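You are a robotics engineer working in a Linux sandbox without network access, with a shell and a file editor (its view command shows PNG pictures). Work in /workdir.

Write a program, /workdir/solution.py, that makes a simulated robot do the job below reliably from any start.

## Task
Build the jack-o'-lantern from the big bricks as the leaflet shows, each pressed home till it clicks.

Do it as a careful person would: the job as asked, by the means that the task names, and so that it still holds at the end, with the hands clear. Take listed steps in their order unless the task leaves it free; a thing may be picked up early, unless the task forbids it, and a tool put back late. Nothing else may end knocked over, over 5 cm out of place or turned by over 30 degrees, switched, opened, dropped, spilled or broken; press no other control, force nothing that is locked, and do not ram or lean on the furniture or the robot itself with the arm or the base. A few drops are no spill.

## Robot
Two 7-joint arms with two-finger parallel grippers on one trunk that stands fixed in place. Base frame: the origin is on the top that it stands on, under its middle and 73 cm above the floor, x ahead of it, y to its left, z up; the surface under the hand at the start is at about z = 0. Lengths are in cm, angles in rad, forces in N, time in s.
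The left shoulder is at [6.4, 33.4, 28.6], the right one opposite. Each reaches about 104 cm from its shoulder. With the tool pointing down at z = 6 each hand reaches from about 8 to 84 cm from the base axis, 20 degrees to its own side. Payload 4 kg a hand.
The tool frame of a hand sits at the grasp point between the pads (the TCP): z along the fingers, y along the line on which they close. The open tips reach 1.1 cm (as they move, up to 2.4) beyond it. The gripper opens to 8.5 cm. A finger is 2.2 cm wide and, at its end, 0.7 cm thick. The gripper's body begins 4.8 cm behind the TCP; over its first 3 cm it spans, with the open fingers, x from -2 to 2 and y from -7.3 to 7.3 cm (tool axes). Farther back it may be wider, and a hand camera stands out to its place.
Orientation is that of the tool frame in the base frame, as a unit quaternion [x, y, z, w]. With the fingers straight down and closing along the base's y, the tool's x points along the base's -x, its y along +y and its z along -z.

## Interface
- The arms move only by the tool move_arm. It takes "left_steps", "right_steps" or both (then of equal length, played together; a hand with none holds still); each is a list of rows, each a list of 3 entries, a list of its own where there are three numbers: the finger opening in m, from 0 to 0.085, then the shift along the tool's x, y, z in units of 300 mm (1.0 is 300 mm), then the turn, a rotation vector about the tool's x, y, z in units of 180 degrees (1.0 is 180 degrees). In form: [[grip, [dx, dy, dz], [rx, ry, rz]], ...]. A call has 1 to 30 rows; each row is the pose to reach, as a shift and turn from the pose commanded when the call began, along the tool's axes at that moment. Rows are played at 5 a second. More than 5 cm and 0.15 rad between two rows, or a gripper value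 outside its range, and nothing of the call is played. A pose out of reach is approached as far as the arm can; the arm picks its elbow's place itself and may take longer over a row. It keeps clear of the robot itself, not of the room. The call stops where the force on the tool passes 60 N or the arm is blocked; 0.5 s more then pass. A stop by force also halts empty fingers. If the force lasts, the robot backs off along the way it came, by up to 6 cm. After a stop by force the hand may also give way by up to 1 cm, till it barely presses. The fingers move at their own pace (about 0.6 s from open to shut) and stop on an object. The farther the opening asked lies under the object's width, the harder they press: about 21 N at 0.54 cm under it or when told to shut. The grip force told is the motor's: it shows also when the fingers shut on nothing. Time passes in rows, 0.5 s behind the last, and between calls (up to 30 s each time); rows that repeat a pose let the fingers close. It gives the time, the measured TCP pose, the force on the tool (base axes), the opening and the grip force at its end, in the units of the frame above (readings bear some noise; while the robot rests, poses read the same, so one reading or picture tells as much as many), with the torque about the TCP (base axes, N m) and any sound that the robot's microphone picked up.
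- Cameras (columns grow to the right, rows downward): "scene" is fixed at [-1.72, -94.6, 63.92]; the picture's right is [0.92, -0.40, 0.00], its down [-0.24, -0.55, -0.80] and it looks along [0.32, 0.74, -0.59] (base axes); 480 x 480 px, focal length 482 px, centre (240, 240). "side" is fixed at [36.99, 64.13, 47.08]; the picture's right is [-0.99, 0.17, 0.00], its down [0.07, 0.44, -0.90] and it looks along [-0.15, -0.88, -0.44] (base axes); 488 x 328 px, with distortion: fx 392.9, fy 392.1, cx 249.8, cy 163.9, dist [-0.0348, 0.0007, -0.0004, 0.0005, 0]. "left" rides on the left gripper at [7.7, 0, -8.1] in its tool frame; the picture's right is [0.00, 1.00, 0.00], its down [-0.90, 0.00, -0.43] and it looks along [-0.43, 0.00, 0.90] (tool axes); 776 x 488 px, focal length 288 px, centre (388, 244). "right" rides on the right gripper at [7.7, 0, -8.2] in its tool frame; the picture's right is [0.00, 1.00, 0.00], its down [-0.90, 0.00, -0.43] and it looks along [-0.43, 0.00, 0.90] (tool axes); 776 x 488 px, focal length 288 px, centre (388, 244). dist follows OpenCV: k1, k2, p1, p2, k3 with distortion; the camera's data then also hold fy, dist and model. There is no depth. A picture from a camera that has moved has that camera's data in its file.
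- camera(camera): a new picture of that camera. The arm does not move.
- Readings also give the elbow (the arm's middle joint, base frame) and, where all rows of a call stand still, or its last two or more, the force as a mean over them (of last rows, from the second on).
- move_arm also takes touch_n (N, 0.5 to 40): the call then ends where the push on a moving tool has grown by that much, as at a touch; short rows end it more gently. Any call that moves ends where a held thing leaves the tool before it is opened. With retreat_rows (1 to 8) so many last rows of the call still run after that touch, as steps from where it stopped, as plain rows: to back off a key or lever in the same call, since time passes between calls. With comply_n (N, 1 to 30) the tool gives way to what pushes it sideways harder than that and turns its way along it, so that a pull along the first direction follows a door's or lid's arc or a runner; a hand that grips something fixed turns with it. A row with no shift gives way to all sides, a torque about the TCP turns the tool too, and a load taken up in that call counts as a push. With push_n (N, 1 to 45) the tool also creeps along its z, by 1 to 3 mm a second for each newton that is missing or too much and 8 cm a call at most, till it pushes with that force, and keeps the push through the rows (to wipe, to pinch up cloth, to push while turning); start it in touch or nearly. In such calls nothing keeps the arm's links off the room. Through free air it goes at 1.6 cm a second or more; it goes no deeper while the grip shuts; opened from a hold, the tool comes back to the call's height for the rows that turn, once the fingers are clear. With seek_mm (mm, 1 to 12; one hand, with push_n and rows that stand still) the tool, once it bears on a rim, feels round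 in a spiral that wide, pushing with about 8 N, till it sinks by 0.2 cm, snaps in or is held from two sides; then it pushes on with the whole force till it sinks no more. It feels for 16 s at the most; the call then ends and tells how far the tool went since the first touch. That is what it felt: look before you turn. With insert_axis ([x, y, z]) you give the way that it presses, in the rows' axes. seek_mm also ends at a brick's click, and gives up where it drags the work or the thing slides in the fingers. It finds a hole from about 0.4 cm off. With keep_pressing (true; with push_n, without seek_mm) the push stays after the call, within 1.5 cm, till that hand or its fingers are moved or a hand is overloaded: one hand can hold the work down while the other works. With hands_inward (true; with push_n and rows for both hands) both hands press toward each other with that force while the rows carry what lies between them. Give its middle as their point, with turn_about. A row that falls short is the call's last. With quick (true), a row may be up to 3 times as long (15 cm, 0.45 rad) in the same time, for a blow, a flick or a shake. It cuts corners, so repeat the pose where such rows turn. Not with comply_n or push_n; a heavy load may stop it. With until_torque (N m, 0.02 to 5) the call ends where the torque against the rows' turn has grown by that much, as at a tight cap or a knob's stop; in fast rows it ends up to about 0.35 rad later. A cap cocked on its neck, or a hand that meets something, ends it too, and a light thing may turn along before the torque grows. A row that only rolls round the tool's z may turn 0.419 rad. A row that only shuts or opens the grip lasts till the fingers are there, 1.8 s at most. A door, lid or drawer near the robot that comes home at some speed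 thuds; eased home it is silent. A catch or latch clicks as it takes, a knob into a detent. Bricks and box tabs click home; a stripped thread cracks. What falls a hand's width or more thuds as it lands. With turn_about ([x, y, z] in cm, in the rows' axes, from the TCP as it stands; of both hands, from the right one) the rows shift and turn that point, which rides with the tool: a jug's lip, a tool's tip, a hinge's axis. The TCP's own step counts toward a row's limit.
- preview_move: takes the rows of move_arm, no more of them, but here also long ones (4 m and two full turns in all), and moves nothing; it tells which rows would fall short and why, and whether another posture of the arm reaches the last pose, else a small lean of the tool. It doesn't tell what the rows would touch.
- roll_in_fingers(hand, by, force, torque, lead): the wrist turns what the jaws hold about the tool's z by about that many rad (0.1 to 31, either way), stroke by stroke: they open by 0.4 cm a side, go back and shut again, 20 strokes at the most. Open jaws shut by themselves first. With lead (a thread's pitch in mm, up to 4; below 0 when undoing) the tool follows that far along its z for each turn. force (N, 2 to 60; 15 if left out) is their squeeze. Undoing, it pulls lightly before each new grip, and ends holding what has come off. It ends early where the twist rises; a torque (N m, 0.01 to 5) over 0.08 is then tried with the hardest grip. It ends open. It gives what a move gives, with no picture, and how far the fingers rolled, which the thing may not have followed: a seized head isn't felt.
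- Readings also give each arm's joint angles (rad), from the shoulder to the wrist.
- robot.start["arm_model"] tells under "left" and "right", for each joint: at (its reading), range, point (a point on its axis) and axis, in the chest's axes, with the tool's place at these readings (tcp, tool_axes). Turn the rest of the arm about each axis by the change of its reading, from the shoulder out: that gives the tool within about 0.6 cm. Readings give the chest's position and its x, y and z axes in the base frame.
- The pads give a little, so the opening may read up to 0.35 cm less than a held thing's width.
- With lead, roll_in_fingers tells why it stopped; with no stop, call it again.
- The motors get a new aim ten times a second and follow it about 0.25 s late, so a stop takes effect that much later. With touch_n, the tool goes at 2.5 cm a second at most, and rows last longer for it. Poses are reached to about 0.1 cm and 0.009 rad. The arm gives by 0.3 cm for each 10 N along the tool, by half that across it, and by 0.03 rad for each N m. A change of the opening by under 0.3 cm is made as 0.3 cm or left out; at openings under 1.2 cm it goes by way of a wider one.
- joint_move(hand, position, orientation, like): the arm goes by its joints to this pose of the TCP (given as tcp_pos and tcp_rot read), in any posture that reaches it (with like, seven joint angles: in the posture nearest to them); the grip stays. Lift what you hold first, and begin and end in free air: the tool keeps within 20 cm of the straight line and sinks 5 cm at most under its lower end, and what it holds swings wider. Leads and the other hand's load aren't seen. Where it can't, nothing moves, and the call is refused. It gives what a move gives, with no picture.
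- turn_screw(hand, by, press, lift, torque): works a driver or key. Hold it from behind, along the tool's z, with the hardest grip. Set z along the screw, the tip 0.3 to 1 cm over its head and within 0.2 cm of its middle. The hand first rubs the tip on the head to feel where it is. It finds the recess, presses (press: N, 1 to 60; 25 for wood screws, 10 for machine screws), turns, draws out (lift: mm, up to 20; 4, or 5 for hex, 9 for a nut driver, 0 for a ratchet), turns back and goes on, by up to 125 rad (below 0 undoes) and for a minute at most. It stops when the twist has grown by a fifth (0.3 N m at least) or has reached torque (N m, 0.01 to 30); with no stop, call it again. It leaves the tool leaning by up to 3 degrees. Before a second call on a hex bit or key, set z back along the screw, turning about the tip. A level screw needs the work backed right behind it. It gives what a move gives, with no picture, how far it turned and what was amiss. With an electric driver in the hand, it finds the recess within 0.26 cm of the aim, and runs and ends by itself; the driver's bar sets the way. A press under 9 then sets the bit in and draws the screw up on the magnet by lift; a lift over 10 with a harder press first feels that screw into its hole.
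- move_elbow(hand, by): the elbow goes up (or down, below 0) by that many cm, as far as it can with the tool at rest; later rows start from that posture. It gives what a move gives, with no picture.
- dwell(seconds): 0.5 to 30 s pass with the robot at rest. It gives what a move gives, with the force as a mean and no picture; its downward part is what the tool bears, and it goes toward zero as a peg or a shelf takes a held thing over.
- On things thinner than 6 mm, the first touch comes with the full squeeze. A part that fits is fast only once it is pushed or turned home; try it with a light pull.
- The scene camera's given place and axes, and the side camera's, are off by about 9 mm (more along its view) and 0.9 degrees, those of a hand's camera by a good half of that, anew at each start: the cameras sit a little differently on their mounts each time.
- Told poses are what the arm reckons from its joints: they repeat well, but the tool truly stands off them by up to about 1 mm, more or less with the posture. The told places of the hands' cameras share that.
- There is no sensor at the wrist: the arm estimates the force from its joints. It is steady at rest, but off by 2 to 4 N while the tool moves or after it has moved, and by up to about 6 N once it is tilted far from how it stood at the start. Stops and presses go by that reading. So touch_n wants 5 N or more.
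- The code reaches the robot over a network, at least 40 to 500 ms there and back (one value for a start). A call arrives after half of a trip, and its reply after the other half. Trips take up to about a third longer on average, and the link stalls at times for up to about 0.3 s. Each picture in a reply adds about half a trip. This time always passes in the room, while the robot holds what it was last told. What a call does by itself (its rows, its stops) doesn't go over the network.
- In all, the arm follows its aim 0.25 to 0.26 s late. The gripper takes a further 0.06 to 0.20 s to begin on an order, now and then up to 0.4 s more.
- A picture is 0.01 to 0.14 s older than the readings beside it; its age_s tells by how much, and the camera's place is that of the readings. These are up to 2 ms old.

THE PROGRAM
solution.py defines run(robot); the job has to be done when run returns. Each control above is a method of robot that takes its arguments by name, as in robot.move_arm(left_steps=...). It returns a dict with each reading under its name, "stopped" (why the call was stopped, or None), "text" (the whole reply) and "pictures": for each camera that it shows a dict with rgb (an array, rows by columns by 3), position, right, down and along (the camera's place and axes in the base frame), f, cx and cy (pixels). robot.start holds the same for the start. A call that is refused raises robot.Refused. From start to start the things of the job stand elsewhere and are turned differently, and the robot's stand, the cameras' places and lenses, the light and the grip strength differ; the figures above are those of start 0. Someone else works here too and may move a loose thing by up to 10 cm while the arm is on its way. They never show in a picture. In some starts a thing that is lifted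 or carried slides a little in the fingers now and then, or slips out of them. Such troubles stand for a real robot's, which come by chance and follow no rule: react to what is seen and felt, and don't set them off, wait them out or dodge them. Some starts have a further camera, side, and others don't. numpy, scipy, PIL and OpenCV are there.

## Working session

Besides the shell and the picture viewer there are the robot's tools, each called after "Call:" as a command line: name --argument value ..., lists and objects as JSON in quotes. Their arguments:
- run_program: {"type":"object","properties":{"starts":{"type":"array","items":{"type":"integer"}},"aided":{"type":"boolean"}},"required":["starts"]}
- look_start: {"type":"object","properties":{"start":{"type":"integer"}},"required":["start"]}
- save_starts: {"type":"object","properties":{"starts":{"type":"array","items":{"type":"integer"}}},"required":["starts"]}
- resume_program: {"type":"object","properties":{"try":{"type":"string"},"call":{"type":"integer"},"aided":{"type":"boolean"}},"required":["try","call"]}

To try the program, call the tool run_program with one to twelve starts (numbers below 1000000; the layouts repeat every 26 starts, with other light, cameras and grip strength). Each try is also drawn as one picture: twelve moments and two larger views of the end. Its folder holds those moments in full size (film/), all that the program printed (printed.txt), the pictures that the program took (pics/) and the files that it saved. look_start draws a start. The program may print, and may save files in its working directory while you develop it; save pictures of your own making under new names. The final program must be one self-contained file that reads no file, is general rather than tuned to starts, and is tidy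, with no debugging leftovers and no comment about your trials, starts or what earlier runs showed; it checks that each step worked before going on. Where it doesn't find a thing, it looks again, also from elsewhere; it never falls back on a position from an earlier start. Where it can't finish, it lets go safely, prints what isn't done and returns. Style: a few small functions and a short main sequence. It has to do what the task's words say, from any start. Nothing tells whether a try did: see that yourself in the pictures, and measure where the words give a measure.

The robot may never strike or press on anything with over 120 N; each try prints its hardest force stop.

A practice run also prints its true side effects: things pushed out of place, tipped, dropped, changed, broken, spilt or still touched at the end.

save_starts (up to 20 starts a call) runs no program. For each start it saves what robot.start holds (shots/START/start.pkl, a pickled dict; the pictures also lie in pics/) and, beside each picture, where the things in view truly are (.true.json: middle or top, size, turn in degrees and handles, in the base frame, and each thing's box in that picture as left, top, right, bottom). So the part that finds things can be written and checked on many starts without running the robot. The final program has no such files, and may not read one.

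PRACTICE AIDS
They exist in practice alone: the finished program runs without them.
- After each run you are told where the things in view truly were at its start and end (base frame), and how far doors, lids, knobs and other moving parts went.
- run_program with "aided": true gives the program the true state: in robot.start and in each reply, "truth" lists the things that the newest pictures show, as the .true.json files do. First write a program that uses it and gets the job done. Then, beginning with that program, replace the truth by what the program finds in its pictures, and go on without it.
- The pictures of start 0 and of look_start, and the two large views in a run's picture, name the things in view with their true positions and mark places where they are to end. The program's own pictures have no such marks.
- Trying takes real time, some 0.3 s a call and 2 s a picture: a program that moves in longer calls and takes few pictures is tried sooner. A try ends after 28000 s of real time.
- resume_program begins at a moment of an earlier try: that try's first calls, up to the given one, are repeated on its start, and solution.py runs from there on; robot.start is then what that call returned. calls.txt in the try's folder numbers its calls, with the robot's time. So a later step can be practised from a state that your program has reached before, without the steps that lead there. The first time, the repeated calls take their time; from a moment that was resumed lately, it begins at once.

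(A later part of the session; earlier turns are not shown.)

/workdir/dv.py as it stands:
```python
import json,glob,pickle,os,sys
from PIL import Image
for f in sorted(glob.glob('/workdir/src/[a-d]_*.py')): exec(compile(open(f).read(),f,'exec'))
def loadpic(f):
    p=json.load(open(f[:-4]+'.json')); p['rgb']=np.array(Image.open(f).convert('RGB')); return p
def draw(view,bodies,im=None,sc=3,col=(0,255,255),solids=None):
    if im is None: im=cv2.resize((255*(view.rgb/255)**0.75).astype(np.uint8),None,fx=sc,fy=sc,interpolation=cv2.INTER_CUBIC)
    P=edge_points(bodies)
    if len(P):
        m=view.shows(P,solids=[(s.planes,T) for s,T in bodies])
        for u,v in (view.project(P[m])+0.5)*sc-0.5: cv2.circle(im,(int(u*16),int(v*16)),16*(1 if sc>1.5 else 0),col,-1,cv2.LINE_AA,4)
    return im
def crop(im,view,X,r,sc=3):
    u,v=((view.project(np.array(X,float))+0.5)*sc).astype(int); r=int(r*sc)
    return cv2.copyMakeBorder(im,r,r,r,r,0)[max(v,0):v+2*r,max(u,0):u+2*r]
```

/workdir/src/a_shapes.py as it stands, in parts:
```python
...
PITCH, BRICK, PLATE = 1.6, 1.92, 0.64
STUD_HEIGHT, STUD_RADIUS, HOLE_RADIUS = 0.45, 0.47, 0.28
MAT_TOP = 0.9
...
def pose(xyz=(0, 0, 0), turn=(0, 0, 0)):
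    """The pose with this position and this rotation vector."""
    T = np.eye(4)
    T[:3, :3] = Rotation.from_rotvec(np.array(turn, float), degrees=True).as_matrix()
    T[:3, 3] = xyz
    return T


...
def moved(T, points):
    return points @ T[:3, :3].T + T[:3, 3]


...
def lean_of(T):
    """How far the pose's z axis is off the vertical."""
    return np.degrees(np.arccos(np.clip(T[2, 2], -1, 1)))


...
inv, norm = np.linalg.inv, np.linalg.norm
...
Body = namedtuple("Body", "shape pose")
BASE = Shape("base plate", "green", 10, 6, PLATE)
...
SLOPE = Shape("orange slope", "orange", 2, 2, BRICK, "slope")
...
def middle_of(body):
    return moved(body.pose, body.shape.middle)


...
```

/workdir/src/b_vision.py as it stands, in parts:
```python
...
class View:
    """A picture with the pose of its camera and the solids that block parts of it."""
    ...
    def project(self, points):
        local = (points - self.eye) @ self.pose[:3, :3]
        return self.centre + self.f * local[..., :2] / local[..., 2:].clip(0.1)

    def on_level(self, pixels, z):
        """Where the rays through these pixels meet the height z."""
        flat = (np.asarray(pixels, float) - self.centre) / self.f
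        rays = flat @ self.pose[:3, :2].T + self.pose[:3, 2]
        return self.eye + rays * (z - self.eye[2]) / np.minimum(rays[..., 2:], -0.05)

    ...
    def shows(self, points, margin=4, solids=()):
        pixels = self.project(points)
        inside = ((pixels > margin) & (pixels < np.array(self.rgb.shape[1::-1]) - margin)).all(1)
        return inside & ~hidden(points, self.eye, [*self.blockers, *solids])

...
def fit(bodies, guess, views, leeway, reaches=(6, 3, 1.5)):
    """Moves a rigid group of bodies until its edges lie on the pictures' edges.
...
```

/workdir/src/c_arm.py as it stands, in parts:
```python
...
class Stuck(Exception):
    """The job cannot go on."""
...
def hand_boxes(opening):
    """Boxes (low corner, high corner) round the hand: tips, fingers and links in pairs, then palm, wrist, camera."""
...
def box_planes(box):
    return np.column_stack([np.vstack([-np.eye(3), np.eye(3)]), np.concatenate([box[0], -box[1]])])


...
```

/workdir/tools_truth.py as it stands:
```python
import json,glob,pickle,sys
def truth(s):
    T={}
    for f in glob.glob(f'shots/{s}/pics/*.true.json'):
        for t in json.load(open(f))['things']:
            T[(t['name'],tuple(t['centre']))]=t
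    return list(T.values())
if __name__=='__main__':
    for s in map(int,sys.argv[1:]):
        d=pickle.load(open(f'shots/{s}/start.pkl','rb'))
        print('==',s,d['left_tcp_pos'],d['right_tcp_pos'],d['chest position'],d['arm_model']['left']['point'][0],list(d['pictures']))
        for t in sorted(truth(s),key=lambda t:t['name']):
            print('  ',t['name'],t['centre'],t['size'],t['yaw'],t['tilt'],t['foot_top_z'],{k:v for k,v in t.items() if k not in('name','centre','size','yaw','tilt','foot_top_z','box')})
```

View /workdir/tmp/a.png

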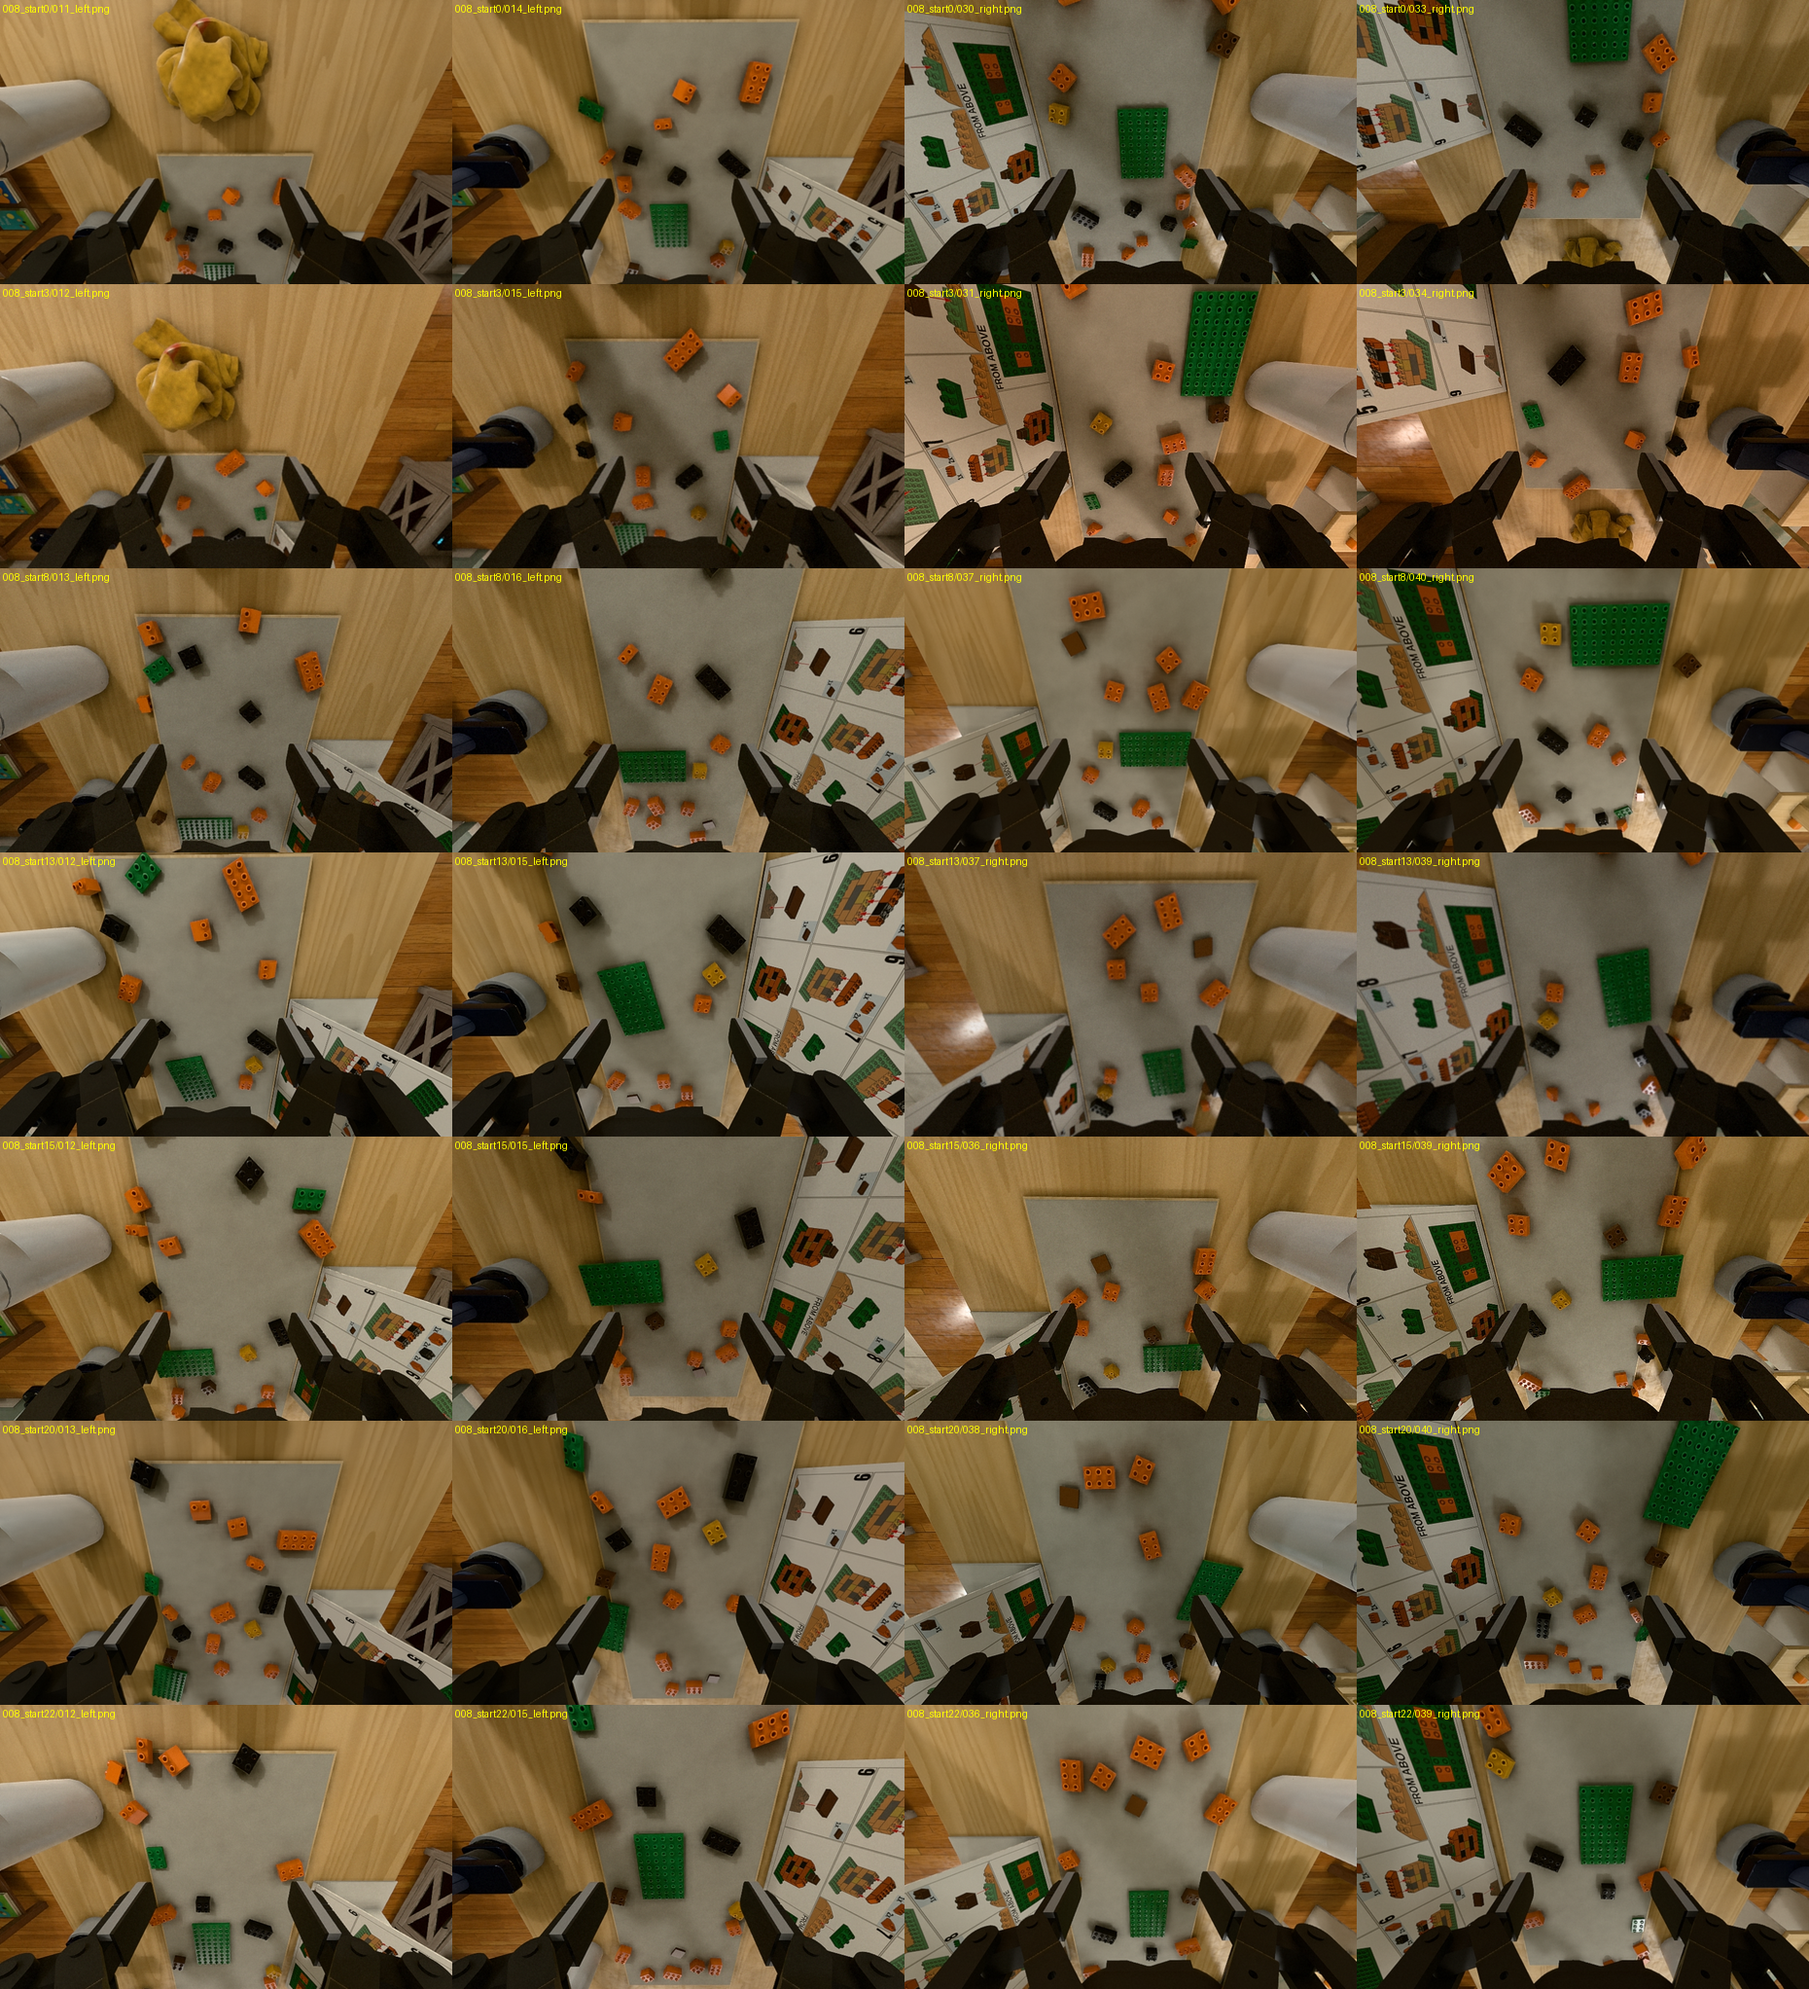

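```bash
cd /workdir && cat > t4.py <<'E'
from dv import *
def masks(view):
    log=np.log(view.rgb+4)
    neutral=(np.ptp(log,axis=2)<0.5)&(view.rgb[...,1]>50)
    red,green,blue=np.moveaxis(log-np.median(log[neutral],axis=0),2,0)
    warm,deep=red-green,green-blue
    return {
     'grey':(abs(warm)<0.07)&(abs(deep)<0.1)&(green>-0.9),
     'green':warm<-0.35,
     'orange':(warm>0.45)&(red>-0.3),
     'yellow':(warm>0.1)&(warm<=0.45)&(deep>1.1)&(red>-0.5),
     'brown':(warm>0.33)&(red<=-0.3)&(green<-0.75),
     'black':(warm>-0.35)&(warm<=0.33)&(green<-1.1)}
C=dict(grey=(150,150,150),green=(0,200,0),orange=(255,120,0),yellow=(255,255,0),brown=(140,40,200),black=(0,0,0))
ims=[]
import sys
for f in sys.argv[1:]:
    v=View(loadpic(f),np.eye(4)); im=np.full(v.rgb.shape,255,np.uint8)
    for k,m in masks(v).items(): im[m]=C[k]
    ims.append(np.hstack([v.rgb.astype(np.uint8),im]))
h=max(i.shape[0] for i in ims); w=max(i.shape[1] for i in ims)
ims=[cv2.copyMakeBorder(i,0,h-i.shape[0],0,w-i.shape[1],0) for i in ims]
Image.fromarray(np.vstack(ims)).save('tmp/a.png')
E
python t4.py runs/008_start3/pics/031_right.png runs/008_start13/pics/039_right.png runs/008_start15/pics/015_left.png runs/008_start14/pics/053_right.png
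```

```text
(no output)
```

View /workdir/tmp/a.png

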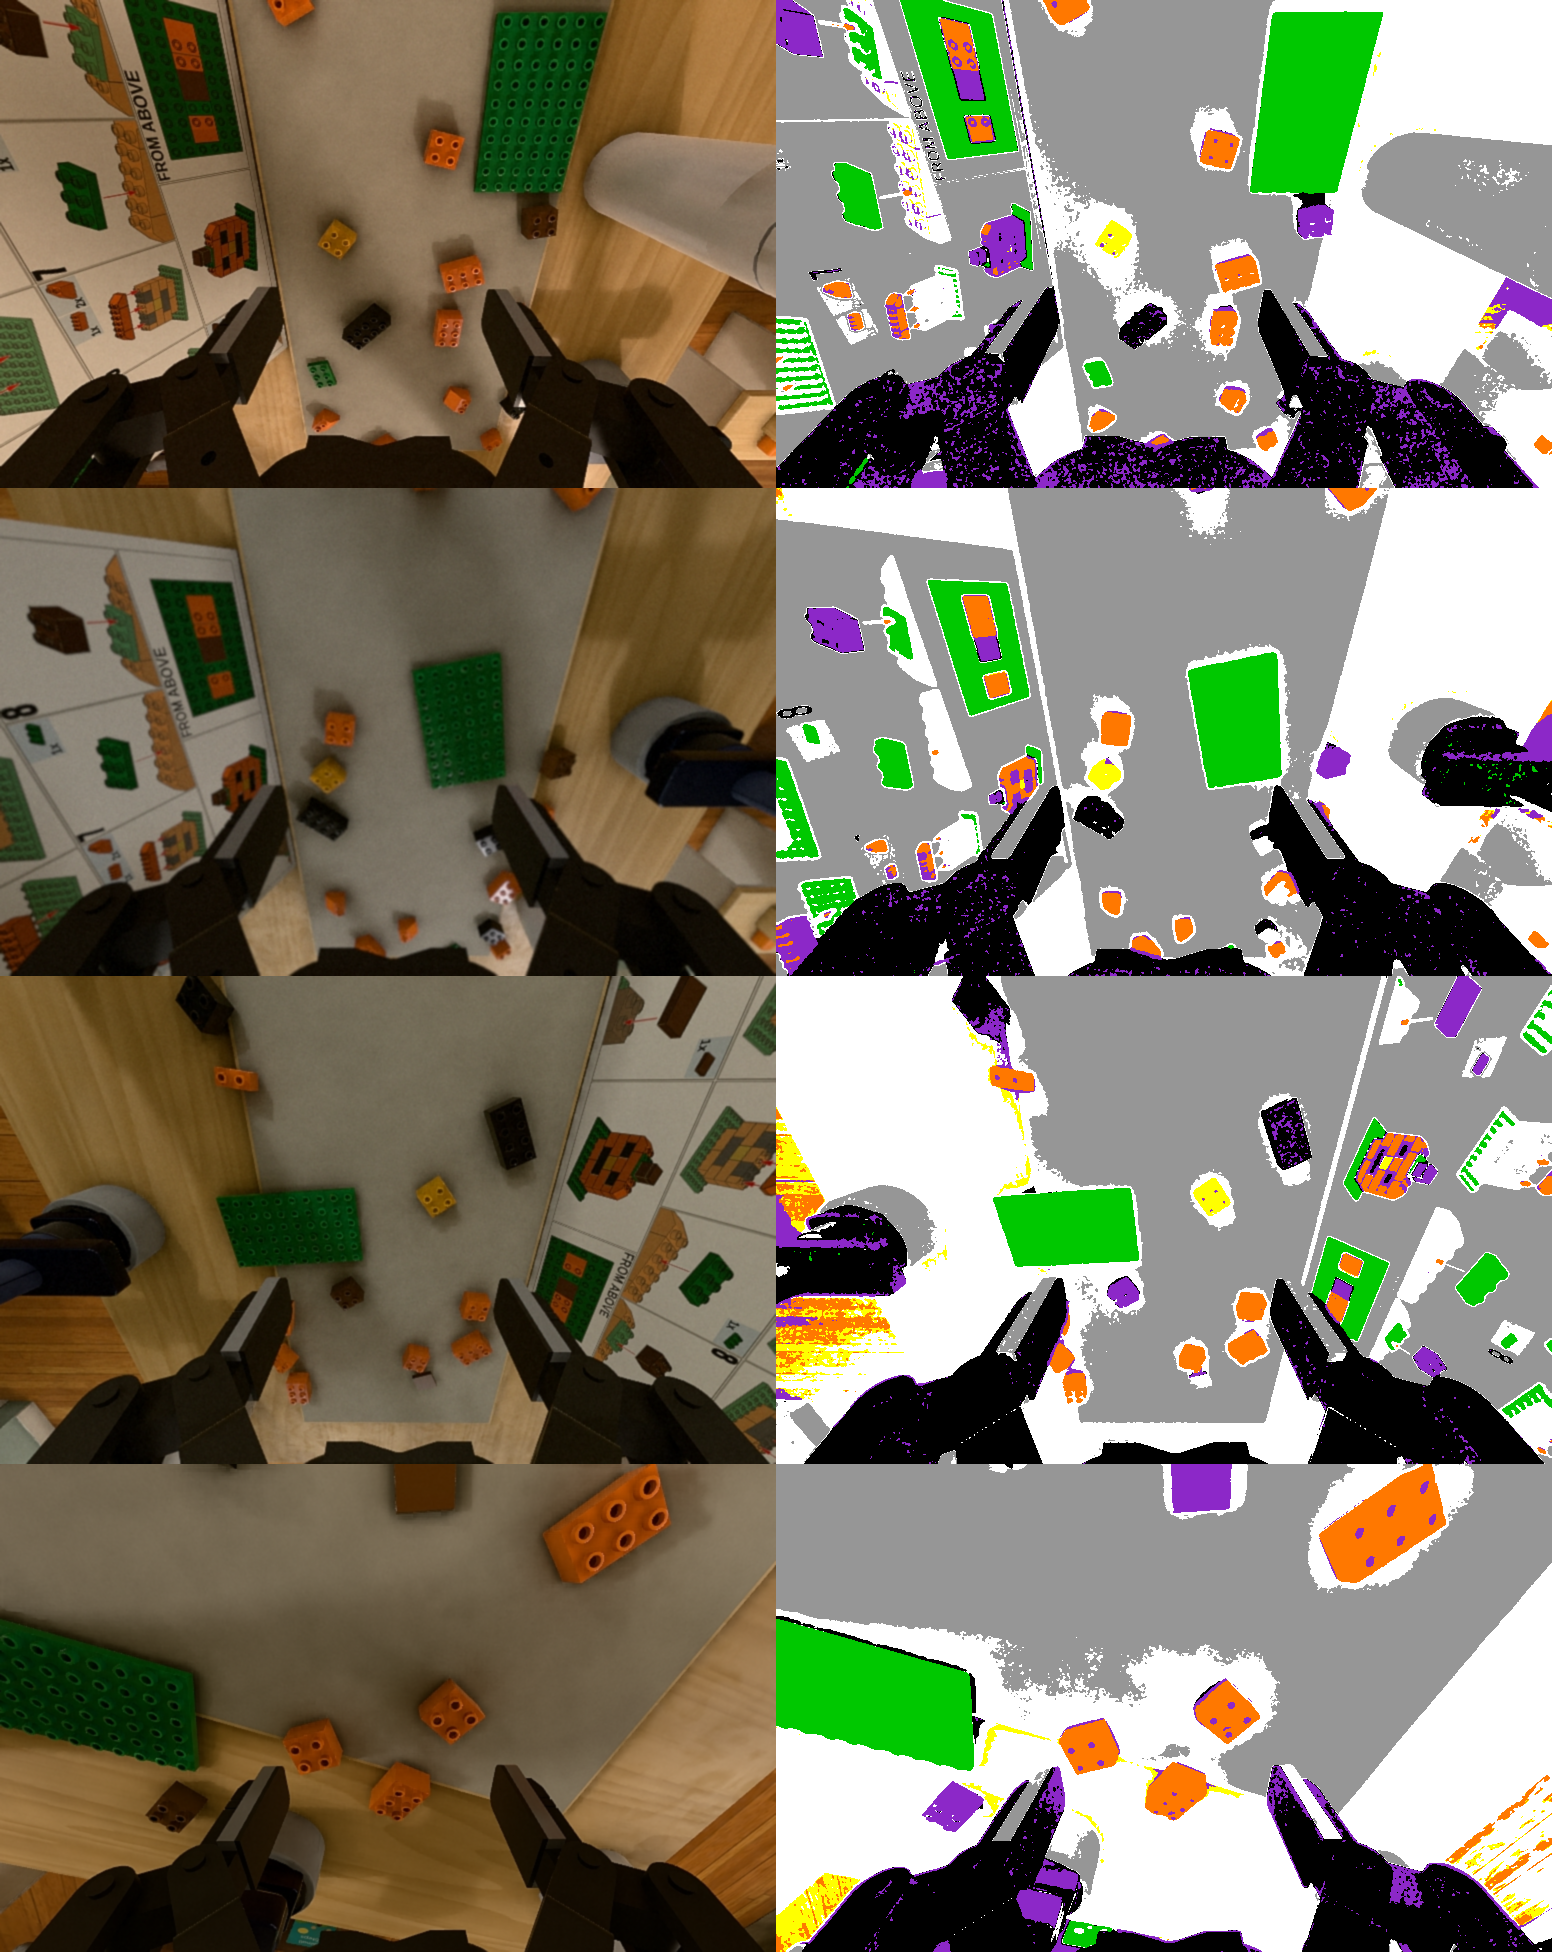

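```bash
cd /workdir && cat > src/d_room.py <<'E'


# ---------------------------------------------------------------- finding things

Sighting = namedtuple("Sighting", "body quality")
RESTS = [pose(turn=turn) for turn in ((0, 0, 0), (0, 90, 0), (0, -90, 0), (90, 0, 0), (180, 0, 0))]


def tints(view):
    """Per pixel, against the picture's own grey and as logarithms: red over green, green over blue, and green."""
    log = np.log(view.rgb + 4)
    neutral = (np.ptp(log, axis=2) < 0.5) & (view.rgb[..., 1] > 50)
    red, green, blue = np.moveaxis(log - np.median(log[neutral] if neutral.any() else log[0], axis=0), 2, 0)
    return red - green, green - blue, green


def colour_masks(view):
    warm, deep, light = tints(view)
    masks = {("green",): warm < -0.35,
             ("orange",): (warm > 0.45) & (warm + light > -0.3),
             ("yellow",): (warm > 0.1) & (warm < 0.45) & (deep > 1.1) & (warm + light > -0.5),
             ("black", "brown"): (warm > -0.35) & np.where(warm > 0.35, warm + light < -0.3, light < -1.15)}
    return {colours: cv2.morphologyEx(mask.astype(np.uint8), cv2.MORPH_OPEN, np.ones((3, 3))) > 0
            for colours, mask in masks.items()}


def find_mat(views):
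    """The low and the high corner of the largest grey rectangle on the table."""
    xs, ys = np.arange(6, 64, 0.25), np.arange(-90, 90, 0.25)
    cells = np.stack(np.meshgrid(xs, ys, [MAT_TOP], indexing="ij"), -1).reshape(-1, 3)
    votes, weights = np.zeros(len(cells)), np.full(len(cells), 0.01)
    for view in views:
        warm, deep, light = tints(view)
        use = np.flatnonzero(view.shows(cells))
        u, v = view.project(cells[use]).round().astype(int).T
        weight = (view.eye[2] / norm(cells[use] - view.eye, axis=1)) ** 6
        votes[use] += weight * np.where((abs(warm) < 0.12) & (abs(deep) < 0.15) & (light > -1), 1, -1.5)[v, u]
        weights[use] += weight
    sums = np.cumsum((votes / weights).reshape(len(xs), -1), axis=0)
    best = (0,)
    for near, far in itertools.combinations(range(len(xs)), 2):
        along = np.cumsum(sums[far] - sums[near])
        gain = along - np.minimum.accumulate(along)
        end = gain.argmax()
        best = max(best, (gain[end], near, along[:end + 1].argmin(), far, end))
    if best[0] < 20000:
        raise Stuck("the mat was not found")
    return np.array([(xs[best[1]], ys[best[2]]), (xs[best[3]], ys[best[4]])]) + 0.125


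def silhouette(view, body):
    return cv2.convexHull(view.project(moved(body.pose, body.shape.outline)).astype(np.float32))[:, 0]


def painted(size, polygon, grow=0):
    mask = cv2.fillConvexPoly(np.zeros(size, np.uint8), (polygon * 8).round().astype(np.int32), 1, shift=3)
    return cv2.dilate(mask, np.ones((2 * grow + 1,) * 2)) > 0


def resting(shape, turn, xy, level):
    """The part in this orientation with its middle over xy and its lowest point at this level."""
    low = moved(turn, shape.outline - shape.middle)[:, 2].min()
    return Body(shape, pose((*xy, level - low)) @ turn @ pose(-shape.middle))


def best_cover(view, votes, origin, shape, rest, level, slant):
    """Turns and shifts a resting part until its silhouette covers the most votes, a crop of the picture."""
    middle = origin + np.array(votes.shape[::-1]) / 2
    height = middle_of(resting(shape, slant @ rest, (0, 0), level))[2]
    start = view.on_level(middle, height)
    turns = shape.turns if abs(rest[2, 2]) > 0.5 else 1
    best = (-np.inf,)
    for yaw in np.arange(0, 360 / turns, min(15, 36 / norm(shape.half))):
        turn = slant @ pose(turn=(0, 0, yaw)) @ rest
        outline = silhouette(view, resting(shape, turn, start[:2], level))
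        corner = outline.min(0)
        size = np.ceil(outline.max(0) - corner).astype(int)[::-1] + 1
        if (size <= votes.shape).all():
            stencil = painted(size, outline - corner).astype(np.float32)
            _, cover, _, place = cv2.minMaxLoc(cv2.matchTemplate(votes, stencil, cv2.TM_CCORR))
            if cover > best[0]:
                xy = view.on_level(middle + origin + place - corner, height)[:2]
                best = cover, resting(shape, turn, xy, level)
    return best


def footprint(body):
    return cv2.convexHull(moved(body.pose, body.shape.outline)[:, :2].astype(np.float32))


def overlap(a, b):
    """Whether two loose parts would share their room."""
    if (a.shape is BASE) != (b.shape is BASE):
        return False
    a, b = footprint(a), footprint(b)
    return cv2.intersectConvexConvex(a, b)[0] > 0.25 * min(cv2.contourArea(a), cv2.contourArea(b))


class Room:
    """What is known of the mat, the loose parts, the base plate and what has been built on it."""

    def __init__(self, views, posts):
        self.mat = (_, low), (far, high) = find_mat(views)
        self.sightings, self.built = [], []
        leaflet = pose((far, (low + high) / 2, 0), (0, 20, 0))
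        self.fixtures = [(np.array([(0, -23, 0), (12, 23, 32)]), leaflet)]
        self.fixtures += [(np.array([(-4.2, -2.6, 0), (4.2, 2.6, 45)]), pose((*post, 0), (0, 0, yaw)))
                          for post in posts for yaw in (0, 45, 90, 135)]
        self.fixtures += [(np.array([(-8, -3.5, 7), (8.2, 3.5, 50)]), np.eye(4))]
        for view in views:
            self.update(view)

    def parts(self, shape=None):
        return [body for body, _ in self.sightings if body.shape is shape or shape is None and body.shape is not BASE]

    def site(self):
        return next((body.pose for body in self.parts(BASE)), None)

    def group(self, shape=BASE):
        return [Body(shape, np.eye(4)), *(self.built if shape is BASE else [])]

    def inside_mat(self, xy):
        """How far points are inside the mat's edge; negative outside."""
        return np.minimum(xy - self.mat[0], self.mat[1] - xy).min(-1)

    def supports(self, xy, radius):
        """The level and slant of each way in which a part may be supported there."""
        depth, out = self.inside_mat(xy), []
        if depth > -1.5:
            out.append((MAT_TOP, np.eye(4)))
        if depth < 0.5:
            out.append((0, np.eye(4)))
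        if -radius - 1 < depth < 1.5:
            edge = np.concatenate([xy - self.mat[0], self.mat[1] - xy]).argmin()
            axis = np.array([(0, -1, 0), (1, 0, 0), (0, 1, 0), (-1, 0, 0)][edge])
            out += [(0, pose(turn=axis * angle / radius)) for angle in (32, 50)]
        if radius < 5 and self.site() is not None and (abs(moved(inv(self.site()), np.append(xy, 1))[:2]) < BASE.half).all():
            out.append((MAT_TOP + PLATE + STUD_HEIGHT, np.eye(4)))
        return out

    def judged(self, view, focus):
        """The pixels that show the table near the mat, and within the focus if there is one."""
        rows, cols = view.rgb.shape[:2]
        grid = np.stack(np.meshgrid(np.arange(2, cols, 4), np.arange(2, rows, 4)), -1)
        points = view.on_level(grid.reshape(-1, 2), MAT_TOP)
        good = (self.inside_mat(points[:, :2]) > -16) & (points[:, 0] > 0) & (norm(points - view.eye, axis=1) < 1.8 * view.eye[2])
        if focus is not None:
            good &= norm(points[:, :2] - focus[:2], axis=1) < 14
        good[good] = view.shows(points[good], 0, [(box_planes(box), at) for box, at in self.fixtures])
        return cv2.resize(good.reshape(grid.shape[:2]).astype(np.uint8), (cols, rows), interpolation=cv2.INTER_NEAREST) > 0

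    def identify(self, view, votes, blob, shapes):
        """The part, in the way of resting, that explains a blob best: a list of (score, body, share of edges found)."""
        x, y, width, height = cv2.boundingRect(blob.astype(np.uint8))
        where = view.on_level((x + width / 2, y + height / 2), 1.5)
        scale = view.f / norm(where - view.eye)
        pad = int(1.5 * scale)
        crop = cv2.copyMakeBorder(votes, *[pad] * 4, cv2.BORDER_CONSTANT)[y:y + height + 2 * pad, x:x + width + 2 * pad]
        guesses = []
        for shape in shapes:
            for level, slant in self.supports(where[:2], norm(shape.half)):
                for k, rest in enumerate(RESTS[:1 if shape.height < 1 or lean_of(slant) > 1 else 4] + RESTS[4:] * (shape is not BASE and lean_of(slant) < 1)):
                    if k == 2 and shape is not SLOPE or k == 3 and shape.turns == 4:
                        continue
                    cover, *body = best_cover(view, crop, np.array([x - pad, y - pad]), shape, rest, level, slant)
                    if body:
                        guesses.append((cover * (0.9 if k else 1), body[0], lean_of(slant) > 1, k))
        results = []
        for _, (shape, at), leaning, k in sorted(guesses, key=lambda guess: -guess[0])[:10]:
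            give = np.abs(at[:3, :3].T) @ np.array([(1, 1, 0.1 if leaning else 0.02), (4, 4, 15) if leaning else (0.3, 0.3, 15)]).T
            at, found, missing = fit(self.group(shape), at, [view], give.T.ravel(), (max(4, 0.4 * scale), 3, 1.5))
            cover = votes[painted(votes.shape, silhouette(view, Body(shape, at)))].sum() / scale ** 2
            results.append(((cover + 0.06 * (found - missing)) * (0.85 if k else 0.95 if leaning else 1), Body(shape, at), found / max(found + missing, 1), cover, found, missing))
        return sorted(results, key=lambda result: -result[0])

    def update(self, view, focus=None):
        pass
E
cat > t5.py <<'E'
from dv import *
import time
from tools_truth import truth
def tcp_of(p):
    v=View(p,np.eye(4)); cam=np.eye(4); cam[:3,:3]=np.array([[0,1,0],[-.9026,0,-.4305],[-.4305,0,.9026]]).T; cam[:3,3]=(7.7,0,-8.15)
    return v.told@inv(cam)
def mkview(f,mount=np.eye(4),opening=8.5):
    p=loadpic(f); tcp=tcp_of(p)
    v=View(p,mount,[(box_planes(b),tcp) for b in hand_boxes(opening)[:7]]); v.tcp=tcp; v.name=f; return v
def views_of(s):
    return [mkview(f) for f in sorted(glob.glob(f'runs/008_start{s}/pics/*.png')) if '/000_' not in f]
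if __name__=='__main__':
  for s in (0,3,8,13,14,15,20,22):
    V=[v for v in views_of(s) if v.tcp[2,3]>20]
    t=time.time(); m=find_mat(V); print(s,len(V),m.ravel(),m[1]-m[0],time.time()-t)
E
python t5.py
```

```text
0 6 [ 19.875 -69.375  51.125  21.375] [31.25 90.75] 1.4253969192504883Traceback (most recent call last):
  File "/workdir/t5.py", line 15, in <module>
    t=time.time(); m=find_mat(V); print(s,len(V),m.ravel(),m[1]-m[0],time.time()-t)
                     ~~~~~~~~^^^
  File "/workdir/src/d_room.py", line 47, in find_mat
    raise Stuck("the mat was not found")
dv.Stuck: the mat was not found
```

```bash
cd /workdir && cat > t6.py <<'E'
from t5 import *
ims=[]
for s in (0,3,8,13,14,15,20,22):
    views=[v for v in views_of(s) if v.tcp[2,3]>20]
    xs, ys = np.arange(6, 64, 0.25), np.arange(-90, 90, 0.25)
    cells = np.stack(np.meshgrid(xs, ys, [MAT_TOP], indexing="ij"), -1).reshape(-1, 3)
    votes, weights = np.zeros((len(cells),5)), np.full(len(cells), 0.001)
    for view in views:
        warm, deep, light = tints(view)
        use = np.flatnonzero(view.shows(cells))
        u, v = view.project(cells[use]).round().astype(int).T
        weight = (view.eye[2] / norm(cells[use] - view.eye, axis=1)) ** 6
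        votes[use] += weight[:,None] * np.dstack([view.rgb,warm*600+60,deep*400+60])[v, u]
        weights[use] += weight
    m=(votes/weights[:,None]).reshape(len(xs),-1,5).clip(0,255).astype(np.uint8)
    ims.append(np.hstack([m[...,:3],np.dstack([m[...,3]]*3),np.dstack([m[...,4]]*3)]))
Image.fromarray(np.vstack(ims)).save('tmp/a.png')
E
python t6.py
```

```text
(no output)
```

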